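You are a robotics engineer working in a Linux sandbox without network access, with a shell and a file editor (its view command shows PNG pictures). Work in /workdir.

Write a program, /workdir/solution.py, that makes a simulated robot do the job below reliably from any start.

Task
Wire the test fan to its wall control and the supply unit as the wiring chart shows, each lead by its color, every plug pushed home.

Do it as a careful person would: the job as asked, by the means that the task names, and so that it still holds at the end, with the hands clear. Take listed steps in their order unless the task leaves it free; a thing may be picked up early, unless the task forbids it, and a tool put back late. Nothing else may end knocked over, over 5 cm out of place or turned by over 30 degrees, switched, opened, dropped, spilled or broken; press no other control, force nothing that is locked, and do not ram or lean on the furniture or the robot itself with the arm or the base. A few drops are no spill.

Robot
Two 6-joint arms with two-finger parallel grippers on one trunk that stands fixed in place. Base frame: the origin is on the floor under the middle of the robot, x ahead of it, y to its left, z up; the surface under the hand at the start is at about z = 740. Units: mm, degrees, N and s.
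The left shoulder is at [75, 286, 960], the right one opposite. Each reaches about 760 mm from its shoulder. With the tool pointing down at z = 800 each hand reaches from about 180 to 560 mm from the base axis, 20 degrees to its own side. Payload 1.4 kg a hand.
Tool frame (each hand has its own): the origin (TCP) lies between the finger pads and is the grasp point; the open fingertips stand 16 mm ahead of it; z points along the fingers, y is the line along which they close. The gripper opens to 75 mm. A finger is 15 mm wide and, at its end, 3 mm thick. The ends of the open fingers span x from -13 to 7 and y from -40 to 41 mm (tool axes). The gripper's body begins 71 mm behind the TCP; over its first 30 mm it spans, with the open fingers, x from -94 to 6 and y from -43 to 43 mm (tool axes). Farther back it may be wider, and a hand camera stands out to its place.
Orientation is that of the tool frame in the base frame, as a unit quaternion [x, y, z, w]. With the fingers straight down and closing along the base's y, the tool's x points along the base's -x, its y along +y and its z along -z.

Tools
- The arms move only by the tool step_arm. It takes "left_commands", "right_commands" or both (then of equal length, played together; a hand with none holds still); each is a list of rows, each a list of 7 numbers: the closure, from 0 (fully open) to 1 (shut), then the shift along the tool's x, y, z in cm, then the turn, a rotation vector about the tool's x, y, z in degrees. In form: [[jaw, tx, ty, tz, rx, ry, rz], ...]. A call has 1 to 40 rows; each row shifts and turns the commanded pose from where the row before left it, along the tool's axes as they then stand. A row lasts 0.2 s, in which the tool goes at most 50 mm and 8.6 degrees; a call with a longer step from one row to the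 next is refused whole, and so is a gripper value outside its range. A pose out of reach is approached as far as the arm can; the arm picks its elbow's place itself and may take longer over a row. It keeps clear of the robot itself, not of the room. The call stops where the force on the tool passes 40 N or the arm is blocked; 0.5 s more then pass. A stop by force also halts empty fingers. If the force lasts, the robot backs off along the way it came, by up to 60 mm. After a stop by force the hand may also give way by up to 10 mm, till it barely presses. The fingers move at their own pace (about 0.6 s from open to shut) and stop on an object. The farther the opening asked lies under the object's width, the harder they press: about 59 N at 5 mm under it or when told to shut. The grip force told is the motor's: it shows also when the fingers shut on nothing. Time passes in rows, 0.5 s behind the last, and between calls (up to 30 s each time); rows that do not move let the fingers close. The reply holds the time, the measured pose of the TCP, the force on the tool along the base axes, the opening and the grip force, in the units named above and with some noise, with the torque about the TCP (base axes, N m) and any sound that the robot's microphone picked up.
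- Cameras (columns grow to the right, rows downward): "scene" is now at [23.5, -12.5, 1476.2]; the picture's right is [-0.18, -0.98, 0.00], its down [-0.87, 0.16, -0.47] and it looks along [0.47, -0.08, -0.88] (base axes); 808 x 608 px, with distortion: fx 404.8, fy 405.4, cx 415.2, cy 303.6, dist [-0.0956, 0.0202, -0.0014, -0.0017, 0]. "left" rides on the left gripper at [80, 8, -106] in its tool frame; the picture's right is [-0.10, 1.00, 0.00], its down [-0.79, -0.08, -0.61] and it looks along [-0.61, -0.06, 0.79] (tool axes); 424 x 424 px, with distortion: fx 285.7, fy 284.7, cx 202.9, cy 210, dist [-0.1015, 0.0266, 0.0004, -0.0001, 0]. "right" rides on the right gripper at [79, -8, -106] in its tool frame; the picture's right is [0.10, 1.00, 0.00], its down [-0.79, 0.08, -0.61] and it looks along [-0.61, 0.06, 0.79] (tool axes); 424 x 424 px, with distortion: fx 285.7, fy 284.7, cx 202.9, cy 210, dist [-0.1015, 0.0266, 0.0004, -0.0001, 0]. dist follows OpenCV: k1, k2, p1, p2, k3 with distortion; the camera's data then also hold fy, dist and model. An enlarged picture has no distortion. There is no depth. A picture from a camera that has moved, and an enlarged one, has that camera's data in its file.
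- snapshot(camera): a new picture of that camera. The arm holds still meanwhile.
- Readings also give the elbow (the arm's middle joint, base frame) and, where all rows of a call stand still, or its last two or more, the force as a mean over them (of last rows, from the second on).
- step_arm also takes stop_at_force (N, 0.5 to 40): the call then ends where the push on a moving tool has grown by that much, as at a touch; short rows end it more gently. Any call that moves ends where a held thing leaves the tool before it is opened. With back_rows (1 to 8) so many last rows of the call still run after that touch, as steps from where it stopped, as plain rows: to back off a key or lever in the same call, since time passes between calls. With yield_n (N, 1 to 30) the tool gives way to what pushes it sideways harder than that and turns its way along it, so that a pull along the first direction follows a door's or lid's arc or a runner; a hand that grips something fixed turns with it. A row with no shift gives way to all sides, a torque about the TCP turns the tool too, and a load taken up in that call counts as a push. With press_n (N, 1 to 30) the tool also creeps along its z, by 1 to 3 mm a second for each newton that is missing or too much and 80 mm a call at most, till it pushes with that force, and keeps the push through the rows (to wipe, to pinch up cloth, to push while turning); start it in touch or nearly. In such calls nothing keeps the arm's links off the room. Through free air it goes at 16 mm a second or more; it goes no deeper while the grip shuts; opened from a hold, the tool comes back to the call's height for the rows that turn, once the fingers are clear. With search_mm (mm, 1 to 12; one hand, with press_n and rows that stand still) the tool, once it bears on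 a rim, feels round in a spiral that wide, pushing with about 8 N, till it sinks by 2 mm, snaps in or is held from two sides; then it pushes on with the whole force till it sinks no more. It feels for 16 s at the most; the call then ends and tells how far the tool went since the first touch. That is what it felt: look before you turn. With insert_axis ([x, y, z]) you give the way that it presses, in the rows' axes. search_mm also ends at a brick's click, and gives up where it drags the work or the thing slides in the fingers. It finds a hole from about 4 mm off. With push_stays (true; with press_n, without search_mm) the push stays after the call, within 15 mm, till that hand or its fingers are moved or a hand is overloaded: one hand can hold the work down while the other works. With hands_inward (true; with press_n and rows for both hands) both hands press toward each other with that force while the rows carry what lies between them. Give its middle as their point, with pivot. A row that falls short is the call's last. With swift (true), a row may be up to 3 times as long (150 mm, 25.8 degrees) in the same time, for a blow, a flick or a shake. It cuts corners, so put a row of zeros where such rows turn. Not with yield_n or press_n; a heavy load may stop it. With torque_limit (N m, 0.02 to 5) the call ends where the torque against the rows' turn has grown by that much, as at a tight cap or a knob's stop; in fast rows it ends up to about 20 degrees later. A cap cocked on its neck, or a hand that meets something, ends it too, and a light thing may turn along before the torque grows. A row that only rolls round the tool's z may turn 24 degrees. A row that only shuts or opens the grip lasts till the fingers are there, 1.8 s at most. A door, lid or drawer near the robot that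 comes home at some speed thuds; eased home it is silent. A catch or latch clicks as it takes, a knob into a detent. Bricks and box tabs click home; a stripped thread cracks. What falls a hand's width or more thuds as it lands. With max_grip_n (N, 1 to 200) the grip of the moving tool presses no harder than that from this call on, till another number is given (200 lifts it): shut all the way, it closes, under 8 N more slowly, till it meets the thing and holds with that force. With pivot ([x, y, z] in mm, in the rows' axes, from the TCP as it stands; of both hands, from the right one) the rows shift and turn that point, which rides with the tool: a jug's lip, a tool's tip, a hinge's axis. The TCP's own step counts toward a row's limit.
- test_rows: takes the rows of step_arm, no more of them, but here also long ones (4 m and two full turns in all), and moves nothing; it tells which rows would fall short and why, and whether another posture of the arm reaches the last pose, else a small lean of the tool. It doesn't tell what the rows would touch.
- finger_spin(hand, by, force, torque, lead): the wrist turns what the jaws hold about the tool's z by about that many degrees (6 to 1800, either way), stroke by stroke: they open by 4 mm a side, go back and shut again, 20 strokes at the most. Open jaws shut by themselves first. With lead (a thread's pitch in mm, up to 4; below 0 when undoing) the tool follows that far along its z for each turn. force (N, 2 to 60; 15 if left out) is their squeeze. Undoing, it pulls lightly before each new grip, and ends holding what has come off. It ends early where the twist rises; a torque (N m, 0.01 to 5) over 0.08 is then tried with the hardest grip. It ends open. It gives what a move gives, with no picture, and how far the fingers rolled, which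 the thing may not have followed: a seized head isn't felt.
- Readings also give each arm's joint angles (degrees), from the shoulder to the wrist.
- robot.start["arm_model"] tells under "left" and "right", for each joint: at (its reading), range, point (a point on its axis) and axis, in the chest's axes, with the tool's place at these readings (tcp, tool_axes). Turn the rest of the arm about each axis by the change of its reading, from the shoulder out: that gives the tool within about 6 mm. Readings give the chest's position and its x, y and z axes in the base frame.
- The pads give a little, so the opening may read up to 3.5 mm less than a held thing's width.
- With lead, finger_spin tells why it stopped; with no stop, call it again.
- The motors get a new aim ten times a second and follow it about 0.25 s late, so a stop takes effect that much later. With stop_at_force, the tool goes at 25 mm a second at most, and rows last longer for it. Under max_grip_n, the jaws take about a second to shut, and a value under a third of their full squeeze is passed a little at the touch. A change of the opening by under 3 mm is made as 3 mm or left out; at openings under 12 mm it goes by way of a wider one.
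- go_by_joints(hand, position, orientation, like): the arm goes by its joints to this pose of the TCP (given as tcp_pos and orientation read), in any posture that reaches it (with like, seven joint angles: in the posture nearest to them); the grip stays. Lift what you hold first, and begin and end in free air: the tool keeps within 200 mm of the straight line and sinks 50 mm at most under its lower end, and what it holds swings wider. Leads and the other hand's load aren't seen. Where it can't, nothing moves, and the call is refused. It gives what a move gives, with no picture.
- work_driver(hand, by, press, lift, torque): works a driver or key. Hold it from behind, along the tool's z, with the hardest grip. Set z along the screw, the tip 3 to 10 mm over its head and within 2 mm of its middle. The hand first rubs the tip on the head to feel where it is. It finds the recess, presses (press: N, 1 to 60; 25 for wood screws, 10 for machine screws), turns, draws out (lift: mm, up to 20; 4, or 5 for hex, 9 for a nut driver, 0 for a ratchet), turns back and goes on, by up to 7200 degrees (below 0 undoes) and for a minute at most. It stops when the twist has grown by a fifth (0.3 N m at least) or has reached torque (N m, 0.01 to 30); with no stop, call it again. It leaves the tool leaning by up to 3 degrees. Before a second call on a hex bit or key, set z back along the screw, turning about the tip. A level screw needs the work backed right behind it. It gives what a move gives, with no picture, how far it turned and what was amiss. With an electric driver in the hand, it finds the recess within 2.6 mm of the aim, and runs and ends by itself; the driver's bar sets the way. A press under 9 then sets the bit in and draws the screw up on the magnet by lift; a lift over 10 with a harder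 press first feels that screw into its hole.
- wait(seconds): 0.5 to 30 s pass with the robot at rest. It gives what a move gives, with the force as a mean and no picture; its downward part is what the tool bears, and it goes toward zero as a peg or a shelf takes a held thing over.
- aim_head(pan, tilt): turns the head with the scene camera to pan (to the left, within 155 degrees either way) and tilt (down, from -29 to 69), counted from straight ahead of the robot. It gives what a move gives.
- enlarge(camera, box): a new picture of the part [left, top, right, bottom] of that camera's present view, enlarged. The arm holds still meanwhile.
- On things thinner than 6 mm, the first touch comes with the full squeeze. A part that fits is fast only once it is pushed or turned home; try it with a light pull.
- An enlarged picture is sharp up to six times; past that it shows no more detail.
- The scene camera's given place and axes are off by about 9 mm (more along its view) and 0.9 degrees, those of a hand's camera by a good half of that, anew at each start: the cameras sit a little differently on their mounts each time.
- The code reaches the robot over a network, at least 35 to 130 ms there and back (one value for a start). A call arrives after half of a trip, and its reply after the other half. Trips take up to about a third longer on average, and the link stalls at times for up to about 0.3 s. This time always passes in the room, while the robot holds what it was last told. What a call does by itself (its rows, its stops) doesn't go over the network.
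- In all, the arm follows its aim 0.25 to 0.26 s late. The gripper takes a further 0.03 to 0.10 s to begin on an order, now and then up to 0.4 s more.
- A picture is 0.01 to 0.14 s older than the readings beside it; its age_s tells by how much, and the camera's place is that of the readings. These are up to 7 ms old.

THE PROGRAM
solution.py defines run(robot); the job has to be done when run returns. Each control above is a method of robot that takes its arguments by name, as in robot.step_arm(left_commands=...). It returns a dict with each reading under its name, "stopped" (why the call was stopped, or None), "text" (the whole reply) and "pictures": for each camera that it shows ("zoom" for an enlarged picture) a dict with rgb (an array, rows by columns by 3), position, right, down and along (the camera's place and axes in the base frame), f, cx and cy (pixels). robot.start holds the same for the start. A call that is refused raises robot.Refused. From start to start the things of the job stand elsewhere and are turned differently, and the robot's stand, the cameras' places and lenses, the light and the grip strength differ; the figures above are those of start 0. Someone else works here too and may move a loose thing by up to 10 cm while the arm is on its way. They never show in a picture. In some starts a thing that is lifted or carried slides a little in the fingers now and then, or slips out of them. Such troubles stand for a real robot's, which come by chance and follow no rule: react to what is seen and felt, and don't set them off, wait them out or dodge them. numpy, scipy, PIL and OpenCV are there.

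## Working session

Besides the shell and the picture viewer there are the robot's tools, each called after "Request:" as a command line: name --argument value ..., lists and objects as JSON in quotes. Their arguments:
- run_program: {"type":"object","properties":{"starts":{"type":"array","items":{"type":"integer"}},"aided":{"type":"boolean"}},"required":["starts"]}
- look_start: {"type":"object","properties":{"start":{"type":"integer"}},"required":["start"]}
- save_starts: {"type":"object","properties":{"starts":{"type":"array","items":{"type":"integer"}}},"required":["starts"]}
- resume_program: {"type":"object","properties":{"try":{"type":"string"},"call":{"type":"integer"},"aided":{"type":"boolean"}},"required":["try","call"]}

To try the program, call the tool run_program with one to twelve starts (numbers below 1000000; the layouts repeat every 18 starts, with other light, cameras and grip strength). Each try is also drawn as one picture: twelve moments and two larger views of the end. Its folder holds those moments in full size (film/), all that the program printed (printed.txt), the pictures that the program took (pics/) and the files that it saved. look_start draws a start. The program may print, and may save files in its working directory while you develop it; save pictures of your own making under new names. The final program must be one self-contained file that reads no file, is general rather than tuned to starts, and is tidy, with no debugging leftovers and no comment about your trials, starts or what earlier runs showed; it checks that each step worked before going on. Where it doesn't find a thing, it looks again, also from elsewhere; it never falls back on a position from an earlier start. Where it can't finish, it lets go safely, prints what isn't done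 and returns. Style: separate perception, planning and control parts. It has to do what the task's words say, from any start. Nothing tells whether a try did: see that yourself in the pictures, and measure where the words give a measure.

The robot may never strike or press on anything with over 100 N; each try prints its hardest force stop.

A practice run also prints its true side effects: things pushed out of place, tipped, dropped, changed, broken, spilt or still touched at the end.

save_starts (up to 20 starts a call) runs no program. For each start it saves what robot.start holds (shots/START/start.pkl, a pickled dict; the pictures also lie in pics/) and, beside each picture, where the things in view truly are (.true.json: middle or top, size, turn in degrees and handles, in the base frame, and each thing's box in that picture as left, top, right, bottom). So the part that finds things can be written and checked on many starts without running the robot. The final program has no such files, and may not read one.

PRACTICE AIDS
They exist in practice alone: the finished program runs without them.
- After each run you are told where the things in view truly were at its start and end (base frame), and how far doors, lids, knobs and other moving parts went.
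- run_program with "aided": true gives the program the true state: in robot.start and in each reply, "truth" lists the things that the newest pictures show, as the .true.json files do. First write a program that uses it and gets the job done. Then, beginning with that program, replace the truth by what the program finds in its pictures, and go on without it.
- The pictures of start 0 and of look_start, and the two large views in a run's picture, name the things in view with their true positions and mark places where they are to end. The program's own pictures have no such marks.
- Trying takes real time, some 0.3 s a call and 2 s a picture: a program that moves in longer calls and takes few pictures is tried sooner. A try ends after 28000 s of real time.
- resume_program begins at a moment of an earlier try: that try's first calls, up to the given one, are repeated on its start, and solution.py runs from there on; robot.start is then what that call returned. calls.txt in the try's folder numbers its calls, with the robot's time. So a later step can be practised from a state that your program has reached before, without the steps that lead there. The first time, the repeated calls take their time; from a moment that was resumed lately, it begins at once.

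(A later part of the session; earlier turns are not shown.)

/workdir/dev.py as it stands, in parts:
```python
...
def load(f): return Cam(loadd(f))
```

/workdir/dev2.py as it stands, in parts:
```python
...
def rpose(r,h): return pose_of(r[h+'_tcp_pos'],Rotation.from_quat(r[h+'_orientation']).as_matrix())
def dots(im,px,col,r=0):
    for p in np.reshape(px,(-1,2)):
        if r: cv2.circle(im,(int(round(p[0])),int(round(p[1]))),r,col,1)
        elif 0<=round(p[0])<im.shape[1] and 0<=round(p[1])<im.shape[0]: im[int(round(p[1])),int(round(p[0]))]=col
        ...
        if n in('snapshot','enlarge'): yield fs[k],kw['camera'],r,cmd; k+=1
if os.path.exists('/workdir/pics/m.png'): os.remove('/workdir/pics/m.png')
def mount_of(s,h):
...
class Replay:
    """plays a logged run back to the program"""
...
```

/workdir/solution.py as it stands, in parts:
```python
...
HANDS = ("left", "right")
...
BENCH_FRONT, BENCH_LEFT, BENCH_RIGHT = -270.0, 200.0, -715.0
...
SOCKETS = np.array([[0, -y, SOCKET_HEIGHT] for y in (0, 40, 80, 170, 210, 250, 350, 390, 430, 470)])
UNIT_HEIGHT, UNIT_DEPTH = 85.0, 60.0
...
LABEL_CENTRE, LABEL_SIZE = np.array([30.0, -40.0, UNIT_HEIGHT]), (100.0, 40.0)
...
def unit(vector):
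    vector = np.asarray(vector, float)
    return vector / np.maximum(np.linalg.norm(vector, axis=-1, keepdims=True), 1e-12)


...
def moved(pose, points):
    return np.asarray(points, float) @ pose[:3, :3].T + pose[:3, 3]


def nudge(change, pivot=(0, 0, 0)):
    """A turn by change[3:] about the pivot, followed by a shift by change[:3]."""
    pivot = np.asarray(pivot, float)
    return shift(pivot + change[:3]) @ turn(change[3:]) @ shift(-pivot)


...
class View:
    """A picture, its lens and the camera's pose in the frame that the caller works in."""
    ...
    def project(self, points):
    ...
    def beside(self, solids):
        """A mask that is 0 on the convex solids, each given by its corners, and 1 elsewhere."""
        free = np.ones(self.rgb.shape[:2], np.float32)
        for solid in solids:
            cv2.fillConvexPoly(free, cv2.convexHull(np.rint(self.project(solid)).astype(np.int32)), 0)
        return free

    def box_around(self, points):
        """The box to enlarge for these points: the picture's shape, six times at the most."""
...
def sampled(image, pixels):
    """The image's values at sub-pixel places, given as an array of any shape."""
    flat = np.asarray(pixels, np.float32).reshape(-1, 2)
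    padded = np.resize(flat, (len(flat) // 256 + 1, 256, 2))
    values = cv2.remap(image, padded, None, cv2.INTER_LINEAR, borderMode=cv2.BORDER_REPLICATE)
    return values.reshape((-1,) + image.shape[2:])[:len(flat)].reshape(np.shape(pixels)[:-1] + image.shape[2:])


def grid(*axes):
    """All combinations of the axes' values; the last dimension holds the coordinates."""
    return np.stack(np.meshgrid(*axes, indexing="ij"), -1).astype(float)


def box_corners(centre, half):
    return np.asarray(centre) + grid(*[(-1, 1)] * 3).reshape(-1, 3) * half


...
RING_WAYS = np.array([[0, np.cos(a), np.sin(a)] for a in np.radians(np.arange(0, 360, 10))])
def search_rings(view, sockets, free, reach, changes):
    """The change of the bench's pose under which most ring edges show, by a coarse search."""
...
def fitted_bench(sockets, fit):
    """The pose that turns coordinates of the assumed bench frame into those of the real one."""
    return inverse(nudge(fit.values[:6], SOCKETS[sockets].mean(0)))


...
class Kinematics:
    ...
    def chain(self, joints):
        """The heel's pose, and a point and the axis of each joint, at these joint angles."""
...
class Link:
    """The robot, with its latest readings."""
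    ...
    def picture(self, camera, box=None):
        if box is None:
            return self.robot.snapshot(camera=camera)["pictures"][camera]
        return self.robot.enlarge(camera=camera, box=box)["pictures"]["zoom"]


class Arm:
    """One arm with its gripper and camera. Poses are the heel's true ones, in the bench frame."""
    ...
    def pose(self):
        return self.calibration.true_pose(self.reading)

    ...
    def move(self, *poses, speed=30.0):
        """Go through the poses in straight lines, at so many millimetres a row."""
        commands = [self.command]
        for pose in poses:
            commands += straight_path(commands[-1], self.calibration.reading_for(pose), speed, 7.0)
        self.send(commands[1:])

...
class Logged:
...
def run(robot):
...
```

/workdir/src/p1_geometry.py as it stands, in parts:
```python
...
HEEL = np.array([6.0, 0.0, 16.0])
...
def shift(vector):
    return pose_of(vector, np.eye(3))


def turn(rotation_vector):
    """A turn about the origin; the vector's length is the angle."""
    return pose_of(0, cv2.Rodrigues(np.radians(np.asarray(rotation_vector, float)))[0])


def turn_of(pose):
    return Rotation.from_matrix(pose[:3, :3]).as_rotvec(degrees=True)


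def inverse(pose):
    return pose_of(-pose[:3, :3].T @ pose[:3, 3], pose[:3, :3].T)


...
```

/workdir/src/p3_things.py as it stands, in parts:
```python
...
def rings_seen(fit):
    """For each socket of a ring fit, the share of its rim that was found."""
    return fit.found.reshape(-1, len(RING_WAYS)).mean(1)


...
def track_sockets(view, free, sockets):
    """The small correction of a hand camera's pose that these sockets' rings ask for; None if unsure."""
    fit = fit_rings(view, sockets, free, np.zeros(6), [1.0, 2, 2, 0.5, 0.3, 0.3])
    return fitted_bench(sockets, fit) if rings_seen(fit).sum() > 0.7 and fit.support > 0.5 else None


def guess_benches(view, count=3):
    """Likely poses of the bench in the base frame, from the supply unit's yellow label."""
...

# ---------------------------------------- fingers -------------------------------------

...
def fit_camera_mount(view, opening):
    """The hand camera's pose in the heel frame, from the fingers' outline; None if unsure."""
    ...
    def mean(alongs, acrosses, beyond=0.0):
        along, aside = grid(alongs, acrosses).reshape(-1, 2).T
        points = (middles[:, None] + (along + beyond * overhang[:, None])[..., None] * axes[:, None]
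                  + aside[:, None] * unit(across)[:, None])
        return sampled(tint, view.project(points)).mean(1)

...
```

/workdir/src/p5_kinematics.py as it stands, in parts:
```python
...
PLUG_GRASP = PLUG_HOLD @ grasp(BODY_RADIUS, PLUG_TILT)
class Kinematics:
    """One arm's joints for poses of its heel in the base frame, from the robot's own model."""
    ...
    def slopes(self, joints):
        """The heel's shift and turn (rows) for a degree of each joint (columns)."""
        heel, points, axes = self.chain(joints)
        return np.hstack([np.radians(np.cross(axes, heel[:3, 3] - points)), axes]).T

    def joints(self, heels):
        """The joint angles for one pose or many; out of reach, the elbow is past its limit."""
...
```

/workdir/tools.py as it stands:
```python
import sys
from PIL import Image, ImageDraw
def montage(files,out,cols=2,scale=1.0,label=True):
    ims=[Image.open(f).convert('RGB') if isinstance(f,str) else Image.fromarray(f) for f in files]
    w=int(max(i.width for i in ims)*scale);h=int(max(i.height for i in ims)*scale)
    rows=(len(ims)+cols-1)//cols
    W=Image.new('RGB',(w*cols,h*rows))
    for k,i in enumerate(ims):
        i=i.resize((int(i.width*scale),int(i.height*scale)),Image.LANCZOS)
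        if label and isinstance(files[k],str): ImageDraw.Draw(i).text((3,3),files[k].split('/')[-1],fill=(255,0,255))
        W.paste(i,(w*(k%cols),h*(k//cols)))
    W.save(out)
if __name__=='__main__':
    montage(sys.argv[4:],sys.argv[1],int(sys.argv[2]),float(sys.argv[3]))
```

```bash
cd /workdir; cat > /tmp/b.py <<'EOF'
exec(open('/workdir/dev2.py').read())
for s,h,a,b in((5,'left',96,110),(14,'left',105,118),(7,'right',193,206),(8,'left',195,208),(10,'right',147,160),(7,'right',41,50)):
    R=Replay(f'/workdir/runs/012_start{s}'); K=Kinematics(R.start,h); cmd=rpose(R.start,h); print('==',s)
    for i,(n,kw,rep,_) in enumerate(R.L):
        if n!='step_arm': continue
        for row in kw.get(h+'_commands',[]): cmd=cmd@shift(np.array(row[1:4])*10)@turn(row[4:])
        rd=rpose(rep,h)
        if a<=i<b:
            q=K.joints(rd@shift(HEEL)); qc=K.joints(cmd@shift(HEEL)); J=K.slopes(q); tau=(qc-q)*K.STIFFNESS
            W=np.linalg.solve((J*np.r_[[180/np.pi]*3,1,1,1][:,None]).T,tau)
            print(i,rd[:3,3],turn_of(rd@inverse(PLUG_GRASP)),'lead',(qc-q).round(1),'W',W[:3].round(1),(W[3:]/1000).round(1),rep[h+'_contact_force'],rep.get('heard') or '',(rep['stopped'] or '')[:18])
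        if rep['stopped']: cmd=rd
EOF
python3 /tmp/b.py
```

```text
== 5
97 [510.  237.3 785.5] [ 5.04  2.26 -2.44] lead [-0.3 -0.6 -1.4 -5.6  0.4 -0.2] W [5.2 0.4 0.2] [-0.1  0.2 -0. ] [-5.4, 0.4, -0.6]  
99 [514.7 237.7 787.6] [ 4.89  0.92 -2.37] lead [ -0.5  -1.4  -3.4 -12.4   1.3  -0.1] W [13.3 -0.5  1.2] [0.1 1.  0.1] [-11.0, -0.2, -2.1]  
101 [517.9 237.7 788.5] [ 5.1   0.81 -2.29] lead [ -0.9  -2.2  -5.1 -18.4   1.7  -0.2] W [20.4 -0.3  2.2] [0.1 1.7 0.2] [-11.0, -0.1, -2.7]  
103 [519.2 237.8 789.9] [ 5.1   0.92 -2.29] lead [ -1.1  -2.3  -6.1 -22.8   2.2  -0.1] W [25.2 -0.7  0.9] [0.2 1.9 0.3] [-22.4, 1.5, -6.5]  
105 [519.8 238.  789.7] [ 4.96  0.81 -2.22] lead [ -1.2  -2.7  -7.  -26.5   2.6  -0.3] W [28.3 -0.8  1.4] [0.2 2.  0.3] [-32.5, 1.8, -2.0]  
107 [514.3 236.7 787.4] [ 4.94  2.37 -2.84] lead [ -1.5  -3.   -7.7 -32.2   3.5  -0.1] W [30.2 -0.1 -0.3] [0.1 1.3 0.2] [-2.8, 0.9, -1.9]  stopped in row 2 (
108 [515.9 237.  787.8] [ 4.9   1.89 -2.73] lead [ 0.1 -0.  -0.1  0.6 -0.1 -0. ] W [ 0.7 -0.4  0.6] [0.1 0.3 0. ] [-1.3, 0.5, 0.5]  
109 [495.  239.2 839.8] [ 4.89  0.19 -2.37] lead [ 0.4 -0.7  0.4  2.  -0.2  0.2] W [-5.2 -0.6  2.8] [ 0.  -0.5  0. ] [3.7, -0.2, -1.2]  
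== 14
105 [407.  284.9 803.3] [-1.77 -4.3  -0.16] lead [-0.  -0.6 -1.5 -5.1  0.3  0. ] W [ 5.4 -0.3  0.7] [0.1 0.4 0. ] [-3.5, -0.4, -2.2]  
107 [412.4 285.  806.7] [-1.67 -5.43 -0.12] lead [ -0.1  -1.4  -3.1 -12.2   0.3   0.1] W [9.6 0.  1.3] [-0.   0.1 -0. ] [-11.4, 0.5, -5.2]  
109 [415.2 285.1 808.1] [-1.7  -5.03 -0.01] lead [ -0.1  -2.1  -4.8 -18.5   0.5  -0. ] W [15.  -0.   2.1] [ 0.   0.3 -0. ] [-19.9, 0.8, -5.7]  
111 [416.2 285.6 808.7] [-1.81 -5.18 -0.05] lead [ -0.   -2.2  -5.9 -22.1   0.9   0.1] W [20.1 -1.1  1.3] [0.2 0.7 0.1] [-23.1, 0.1, -5.9]  
113 [416.9 285.6 809.2] [-1.74 -5.18  0.1 ] lead [ -0.2  -2.5  -6.7 -25.9   0.8  -0. ] W [22.4 -0.3  0.6] [ 0.   0.4 -0. ] [-18.2, 0.2, -5.3]  
115 [412.  285.1 804.7] [-1.63 -3.69 -0.23] lead [ -0.3  -3.2  -7.5 -30.8   1.    0.2] W [23.9  0.   1. ] [-0.  0.  0.] [0.6, -0.5, -4.2]  stopped in row 2 (
116 [412.5 285.3 805. ] [-1.7  -3.79 -0.01] lead [ 0.  -0.   0.   0.1 -0.1 -0.2] W [-0.2 -0.   0.1] [ 0. -0. -0.] [-0.9, -0.7, -0.8]  
117 [387.9 285.5 859.6] [-1.89 -5.54  0.17] lead [ 0.1 -0.1  0.1  1.8  0.  -0.1] W [-0.8 -0.8  1.9] [0.2 0.4 0.1] [3.0, -0.2, -1.8]  
== 7
193 [ 459.1 -285.9  801.7] [ 0.99 -1.11  0.97] lead [-0.1 -0.5 -1.8 -4.9  0.2 -0.2] W [ 7.6 -0.   1. ] [-0.  1.  0.] [-5.5, 0.5, -2.1]  
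195 [ 462.6 -286.1  802.9] [ 1.1  -1.84  1.01] lead [ -0.1  -1.5  -3.5 -12.4   0.8  -0.2] W [12.3  0.3  2.4] [-0.1  0.9 -0. ] [-11.9, 1.3, -1.1]  
197 [ 467.2 -286.1  803.9] [ 1.1  -2.45  1.01] lead [ -0.1  -2.3  -5.1 -18.    1.1  -0.1] W [17.2  0.3  3.8] [-0.2  1.2 -0.1] [-18.1, 1.7, -7.5]  
199 [ 469.1 -286.3  804.7] [ 1.1  -2.45  1.01] lead [ -0.1  -2.4  -6.4 -21.9   1.3  -0.1] W [24.2  0.5  2.8] [-0.2  1.9 -0.1] [-24.0, 1.2, -6.0]  
201 [ 470.4 -286.4  805.6] [ 1.1  -2.45  1.01] lead [ -0.2  -2.6  -7.2 -26.    1.5  -0.1] W [26.8  0.5  1.9] [-0.2  1.7 -0.1] [-22.8, 0.1, -5.4]  
203 [ 466.1 -285.4  801.3] [ 1.02 -0.86  1.22] lead [ -0.4  -3.3  -7.9 -31.2   1.7   0. ] W [27.1 -0.2  2.2] [-0.1  1.  -0.1] [0.4, 1.0, -2.5]  stopped in row 2 (
204 [ 470.1 -285.1  803.6] [ 1.16 -2.2   1.16] lead [ 0.   0.  -0.3  1.6  0.  -0.1] W [2.2 0.  1.4] [-0.1  0.9  0. ] [0.8, 0.5, -0.5]  
205 [ 444.5 -285.2  857. ] [ 1.31 -4.2   1.09] lead [ 0.1  0.  -0.3  2.3  0.1 -0.1] W [2.4 0.5 2.5] [-0.1  1.3 -0. ] [3.6, 0.4, -1.4]  
== 8
195 [467.7 237.2 791.3] [ 1.95 -1.11  0.34] lead [-0.2 -0.6 -1.2 -5.7  0.6  0.1] W [ 3.7  0.3 -0.1] [-0.1 -0.2 -0. ] [-2.6, -0.4, -2.5]  
197 [471.6 237.2 792.2] [ 1.69 -2.09  0.37] lead [ -0.4  -1.7  -3.1 -12.5   1.6   0.1] W [ 9.8 -0.4  2. ] [0.1 0.2 0.1] [-11.2, 0.7, -4.9]  
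199 [474.8 237.4 793. ] [ 1.62 -2.71  0.59] lead [ -0.7  -2.2  -5.3 -17.6   2.1  -0. ] W [19.5 -1.2  3. ] [0.3 1.6 0.2] [-13.8, 1.1, -3.2]  
201 [476.5 237.5 793.6] [ 1.69 -2.56  0.37] lead [ -0.8  -2.5  -6.2 -21.6   2.7   0.2] W [22.9 -1.3  2.2] [0.3 1.6 0.3] [-15.5, -1.0, 1.6]  
203 [478.1 237.8 794.8] [ 1.55 -2.56  0.44] lead [ -0.9  -2.7  -6.9 -25.7   3.3   0.1] W [25.4 -1.6  1.1] [0.4 1.2 0.3] [-24.0, -0.9, -4.8]  
205 [473.7 236.4 792.6] [ 1.56 -0.96  0.08] lead [ -1.2  -3.   -7.5 -31.4   4.    0.1] W [26.3 -0.2 -0.5] [0.1 0.3 0.1] [0.5, -0.1, -2.4]  stopped in row 2 (
206 [476.9 237.  794.1] [ 1.63 -1.84  0.23] lead [ 0.1 -0.1 -0.   1.  -0.2  0.1] W [ 0.2 -0.4  1. ] [0.  0.3 0. ] [-0.5, -0.2, 0.0]  
207 [453.7 238.6 846.8] [ 1.69 -3.79  0.37] lead [ 0.3 -0.4 -0.2  2.6 -0.2  0.5] W [-0.3 -1.8  4. ] [0.3 1.  0.3] [4.7, -0.5, -1.2]  
== 10
147 [ 507.1 -154.8  796.6] [ 3.33 -2.96 -2.45] lead [-0.5 -0.5 -1.1 -5.3  1.1 -0.1] W [ 3.8 -0.5 -0.3] [ 0.1 -0.2  0.1] [-6.1, -1.5, -0.9]  
149 [ 511.3 -154.9  798.6] [ 3.71 -3.98 -2.8 ] lead [ -1.   -1.3  -2.7 -11.6   2.7  -0.2] W [10.1 -0.   0.7] [-0.   0.1  0. ] [-10.3, -0.2, 1.2]  
151 [ 513.7 -155.3  799.5] [ 3.74 -3.83 -2.91] lead [ -1.6  -1.9  -4.2 -17.5   4.   -0.2] W [15.9  0.1  0.7] [-0.1  0.3  0. ] [-21.1, -1.9, -3.0]  
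153 [ 514.8 -155.8  799.9] [ 3.7 -4.2 -2.8] lead [ -2.   -2.   -5.4 -20.4   4.6  -0. ] W [22.8  1.4  0.7] [-0.3  1.3 -0.1] [-18.2, 0.8, -0.4]  
155 [ 516.7 -155.8  800.1] [ 3.78 -4.45 -3.02] lead [ -2.3  -2.5  -6.  -23.8   5.3  -0.1] W [24.1  0.6  1.1] [-0.2  1.  -0. ] [-23.7, -0.4, -0.4]  
157 [ 522.2 -155.8  800. ] [ 3.86 -5.07 -3.23] lead [ -2.5  -3.3  -6.3 -26.6   5.9  -0.1] W [22.3 -0.8  2.7] [0.1 0.3 0.1] [-18.8, 1.3, -4.0] snap 
158 [ 517.7 -155.2  797.2] [ 4.83 -4.96 -2.88] lead [-0.7 -3.  -1.1 -5.4  2.6 -0.1] W [-4.6 -3.8  9.4] [ 0.4 -0.8  0.1] [2.7, 2.8, -4.8]  
159 [ 515.6 -153.6  795.3] [ 4.97 -4.45 -2.58] lead [-0.1 -0.1 -0.  -0.3  0.3 -0.1] W [-0.1 -0.5  0.3] [ 0.  -0.1  0. ] [-0.9, -1.2, 1.8]  
== 7
41 [455.8  20.7 802.3] [ 2.79 -1.47  0.04] lead [-1.  -0.6 -0.6 -3.7  1.9 -0.5] W [ 2.7 -2.   0.4] [ 0.4 -0.3  0.3] [-0.5, 4.1, -0.9]  
43 [462.2  19.1 802.7] [ 3.2  -2.2  -0.42] lead [-2.3 -1.2 -2.4 -8.3  5.6 -0.6] W [12.2  2.5  2.2] [-0.7  1.  -0.3] [-13.3, -3.9, -2.4]  
45 [465.8  17.1 803.4] [ 2.61 -2.45 -0.15] lead [ -3.7  -1.4  -4.  -12.9   8.2  -0.2] W [22.2  6.5  2.1] [-1.5  2.3 -0.8] [-15.7, 2.2, -1.3]  
47 [470.9  16.6 803.8] [ 2.52 -2.71 -0.55] lead [ -4.4  -2.   -3.8 -16.    9.7  -0.3] W [20.   0.8  2.3] [-0.3  0.9 -0.1] [-21.1, -2.0, -1.8] snap 
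48 [466.7  19.6 802.4] [ 3.15 -1.98  0.05] lead [-1.6 -1.4 -0.5 -4.3  3.8 -0.1] W [ 0.  -6.7  2.6] [ 1.2 -1.   0.6] [-2.5, 3.5, -1.9]  
49 [464.6  21.2 801.3] [ 3.14 -1.62  0.41] lead [-0.2 -0.1  0.1 -0.2  0.3  0. ] W [-0.4 -1.2  0.1] [ 0.2 -0.2  0.1] [-1.4, -2.6, -1.4]  
```

```bash
cd /workdir
grep -v '^ *$' runs/012_start8/printed.txt | sed -n 3,36p; cat > /tmp/b.py <<'EOF'
exec(open('/workdir/dev2.py').read())
exec(open('/workdir/runs/012_start8/solution.py').read())
Logged.save=lambda s:None
ims=[]
_fr=fit_rings
def fit_rings(view,sockets,free,change,spread):
    fit=_fr(view,sockets,free,change,spread); im=view.rgb.copy(); im[free<.5]//=2
    rims=np.repeat(SOCKETS[sockets],36,0)+9*np.tile(RING_WAYS,(len(sockets),1))
    dots(im,view.project(rims),(0,0,255)); px=view.project(moved(inverse(fitted_bench(sockets,fit)),rims)); dots(im,px[fit.found],(255,255,0),1);dots(im,px[fit.used&~fit.found],(255,0,255),1)
    cv2.putText(im,'%d %.2f'%(R.i,fit.support),(5,20),0,.7,(255,255,0),2); ims.append(im); return fit
import io,contextlib
R=Replay(f'/workdir/runs/012_start8',93)
with contextlib.redirect_stdout(io.StringIO()) as o:
    try: run(R)
    except Replay.End: pass
print(len(ims)); montage([ims[i] for i in(2,3,5,8,12,-4,-3,-1)],'/workdir/pics/m.png',4,.75)
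EOF
python3 /tmp/b.py
```

```text
===== black 55.15931176566852 right 3 [-127.73 -117.04    6.  ]
took 36 1.0036536147881634
held [ 2.31  0.31 -0.57] [ 0.    0.93 -0.58]
  42 d -13.3 [ 1.2 -1.4] lag 2 ([461, 65, 785], 90)
  44 d -9.2 [1.8 0.6] lag 1 ([465, 66, 787], 91)
  46 d -7.3 [-0.6  0.8] lag 1 ([467, 64, 786], 91)
  48 d -4.4 [ 1.1 -1.1] lag 2 ([470, 66, 784], 91)
  50 d -3.9 [0.6 0.2] lag 3 ([470, 65, 785], 90)
  52 d -2.5 [ 0.  -0.3] lag 3 ([472, 64, 785], 91)
  54 d -2.1 [ 0.  -0.5] lag 5 ([472, 64, 785], 91)
  56 d -2.1 [ 0.  -0.6] lag 7 ([472, 64, 785], 91)
held [ 3.27  0.42 -0.8 ] [ 0.    1.54 -0.16]
  58 d -0.0 [-0.1 -0.1] lag 24 ([473, 65, 784], 91)
  60 d -0.3 [ 0. -0.] lag 27 ([473, 65, 784], 91)
  62 d -0.6 [ 0. -0.] lag 29 ([473, 65, 784], 91)
  64 d -0.7 [0.  0.4] lag 32 ([473, 65, 785], 91)
  66 d -0.7 [0.2 1.4] lag 34 ([473, 65, 785], 90)
  68 d -0.7 [0.2 1.5] lag 34 ([473, 65, 785], 89)
  70 d -0.5 [0.2 1.9] lag 37 ([473, 65, 785], 89)
  72 d -1.1 [0.3 0.8] lag 16 ([473, 65, 785], 91)
  74 d -0.8 [ 0.2 -1.5] lag 15 ([474, 65, 783], 94)
  76 d -0.6 [ 0.2 -1.5] lag 15 ([474, 65, 783], 94)
  78 d -0.5 [ 0.1 -1.8] lag 12 ([474, 65, 783], 94)
  80 d -0.2 [ 0.2 -1.9] lag 28 ([474, 65, 783], 94)
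  82 d -0.2 [ 0.4 -0.4] lag 31 ([474, 65, 784], 92)
  84 d -0.6 [ 0.4 -0.3] lag 26 ([474, 65, 784], 92)
  86 d -0.8 [ 0.5 -0.3] lag 24 ([474, 65, 784], 92)
felt True
  88 d 4.7 [-5.5  2.5] lag 53 ([477, 65, 785], 91)
  90 d 7.8 [-9.   3.7] lag 79 ([478, 65, 784], 91)
  92 d 10.3 [-10.3   5.3] lag 93 ([479, 65, 784], 92)
RESULT black 3 True
([483, 65, 785], 90)
===== red 59.913600038224715 left 4 [-143.39 -427.77    6.  ]
29
```

View /workdir/pics/m.png

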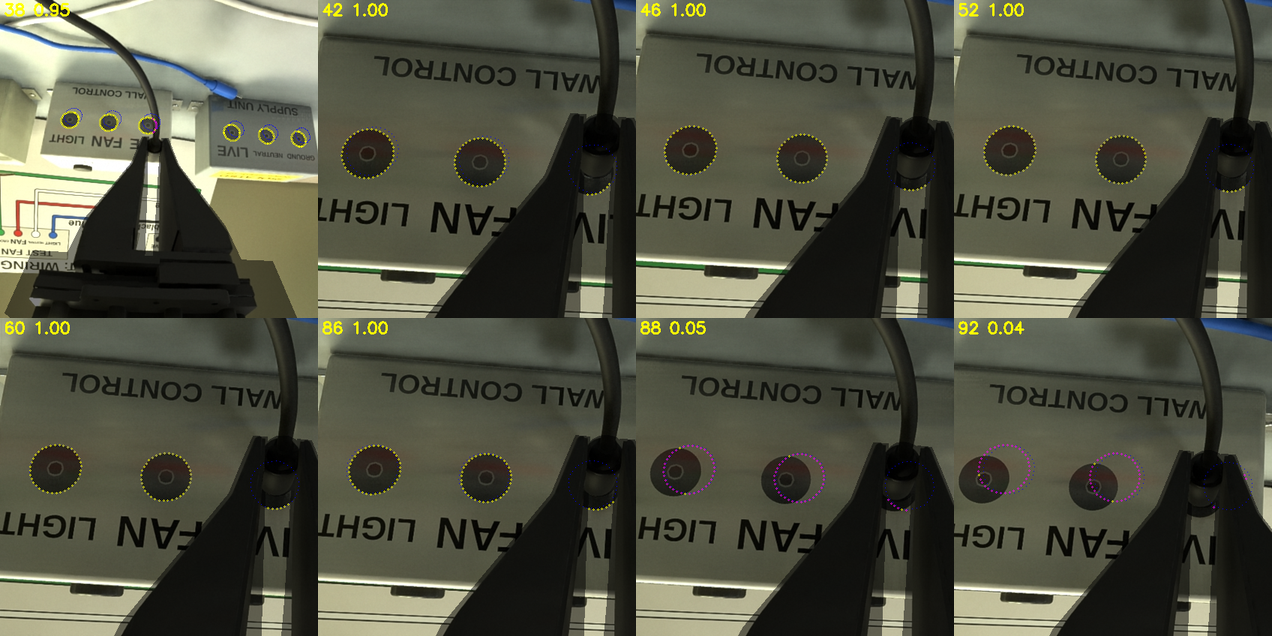

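```bash
cd /workdir
python3 - <<'EOF'
p='/workdir/src/p3_things.py'; s=open(p).read()
s=s.replace('''    fit = fit_rings(view, sockets, free, np.zeros(6), [1.0, 2, 2, 0.5, 0.3, 0.3])
''','''    start = search_rings(view, sockets, free, 9, np.outer((0, -3, 3), np.eye(6)[0]))
    fit = fit_rings(view, sockets, free, start, [2, 4, 4, 0.5, 0.3, 0.3])
''')
s=s.replace('''# ---------------------------------------- fingers''','''def confirm_bench(view):
    """The correction of a guessed bench frame, from a close view of its sockets; None if they don't show."""
    sockets, middle = np.arange(len(SOCKETS)), SOCKETS.mean(0)
    sight, free = unit(middle - view.pose[:3, 3]), view.beside([])
    changes = [np.r_[moved(nudge(np.r_[sight * farther, 0, 0, yaw], LABEL_CENTRE), middle) - middle, 0, 0, yaw]
               for yaw in np.arange(-5, 5.1, 0.5) for farther in (-10, 0, 10)]
    fit = fit_rings(view, sockets, free, search_rings(view, sockets, free, 18, changes), [20, 20, 10, 0.7, 0.7, 5])
    return fitted_bench(sockets, fit) if np.sum(rings_seen(fit) > 0.7) >= 8 else None


# ---------------------------------------- fingers''')
open(p,'w').write(s)
EOF
cat > src/p4_leads.py <<'EOF'
MAP_SCALE = 1.5  # pixels a millimetre


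def top_view(views):
    """One view straight down on the bench, put together from views taken from one place."""
    eye = views[0].pose[:3, 3]
    places = grid(np.arange(UNIT_DEPTH + 40, BENCH_FRONT - 30, -1 / MAP_SCALE),
                  np.arange(BENCH_LEFT + 30, BENCH_RIGHT - 10, -1 / MAP_SCALE), [0])[:, :, 0]
    total, weights = 0, 1e-6
    for view in views:
        pixels = view.project(places)
        weight = np.clip(np.minimum(pixels, view.size - 1 - pixels).min(-1, keepdims=True), 0, 60)
        total, weights = total + weight * sampled(view.rgb, pixels), weights + weight
    cy, cx, _ = (places[0, 0] - eye) * MAP_SCALE
    return View(dict(rgb=np.uint8(np.rint(total / weights)), f=MAP_SCALE * eye[2], cx=cx, cy=cy,
                     position=eye, right=-Y, down=-X, along=-Z))


EOF
cat > exp/logger.py <<'EOF'

import pickle as _pickle, time as _time, traceback as _tb
np.set_printoptions(precision=2,suppress=True,linewidth=200)
class Logged:
    def __init__(s,robot): s._r=robot; s.start=robot.start; s.Refused=robot.Refused; s.log=[]; s.truth=robot.start.get('truth')
    def __getattr__(s,name):
        def f(**k):
            try: r=getattr(s._r,name)(**k)
            except s.Refused: s.log.append((name,k,None,None)); raise
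            if 'truth' in r: s.truth=r['truth']
            s.log.append((name,k,{a:(b if a!='pictures' else {c:{x:y for x,y in d.items() if x!='rgb'} for c,d in b.items()}) for a,b in r.items()},None))
            return r
        return f
    def save(s): _pickle.dump(s.log,open('log.pkl','wb')); _pickle.dump(dict(s.start),open('start.pkl','wb'))
EOF
cat > exp/e8.py <<'EOF'
def run(robot):
    L=Logged(robot); link=Link(L); arms={h:Arm(link,h) for h in HANDS}
    try:
        for h in('right','left'):
            a=arms[h]; m=fit_camera_mount(a.lens,a.opening); print(h,m is not None); a.move(a.kinematics.chain(np.array([0,-45,105,80,90,0.]))[0])
        v=View(link.picture('scene'))
        for g in guess_benches(v):
            v.pose=inverse(g)@v.given_pose
            c=confirm_bench(View(link.picture('scene',v.box_around(box_corners(SOCKETS.mean(0),(30,300,60)))),v.pose))
            print('guess',g[:3,3],c is not None)
            if c is not None: break
        base=c@inverse(g); v.pose=base@v.given_pose; print(inverse(base)[:3,3],turn_of(inverse(base)))
        pics=[link.picture('scene',v.box_around(box_corners((-100,y,0),(200,175,1)))) for y in(70,-250,-570)]
        chart=link.picture('scene',v.box_around(box_corners((190,-250,135),(40,330,150))))
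        link.picture('scene')
        _pickle.dump(dict(base=base,pose=v.pose,pics=pics,chart=chart,truth=L.truth,heels={h:arms[h].reading for h in HANDS}),open('survey.pkl','wb'))
    except Exception: _tb.print_exc()
    L.save(); print(' \n'*3000)
EOF
cat src/p*.py exp/logger.py exp/e8.py > solution.py; python3 -c "
import pickle
for s in range(18): d=pickle.load(open(f'shots/{s}/start.pkl','rb')); print(s,d['head pan, tilt'],d['chest position'],end=' | ')"
```

```text
0 [-10.2, 61.8] [-0.1, 0.0, 960.0] | 1 [-7.9, 64.1] [0.1, -0.1, 960.0] | 2 [0.3, 60.5] [0.1, -0.1, 960.0] | 3 [6.7, 62.1] [0.2, -0.0, 960.0] | 4 [-33.3, 54.0] [-0.1, 0.1, 960.1] | 5 [-2.3, 57.5] [-0.2, -0.1, 959.8] | 6 [3.4, 61.5] [0.1, -0.2, 960.2] | 7 [-10.6, 62.1] [-0.0, -0.0, 960.1] | 8 [8.6, 62.0] [0.1, 0.1, 960.0] | 9 [-12.5, 59.0] [-0.0, 0.0, 959.9] | 10 [2.9, 58.5] [-0.1, -0.1, 959.9] | 11 [2.8, 57.1] [0.1, -0.1, 960.0] | 12 [-5.1, 61.4] [-0.1, -0.0, 960.0] | 13 [15.2, 64.0] [0.2, -0.1, 960.1] | 14 [2.6, 62.5] [-0.0, -0.1, 959.9] | 15 [-6.5, 61.4] [-0.0, 0.2, 960.0] | 16 [0.4, 58.9] [0.1, 0.1, 960.1] | 17 [-6.9, 58.8] [0.1, 0.0, 960.1] | 
```

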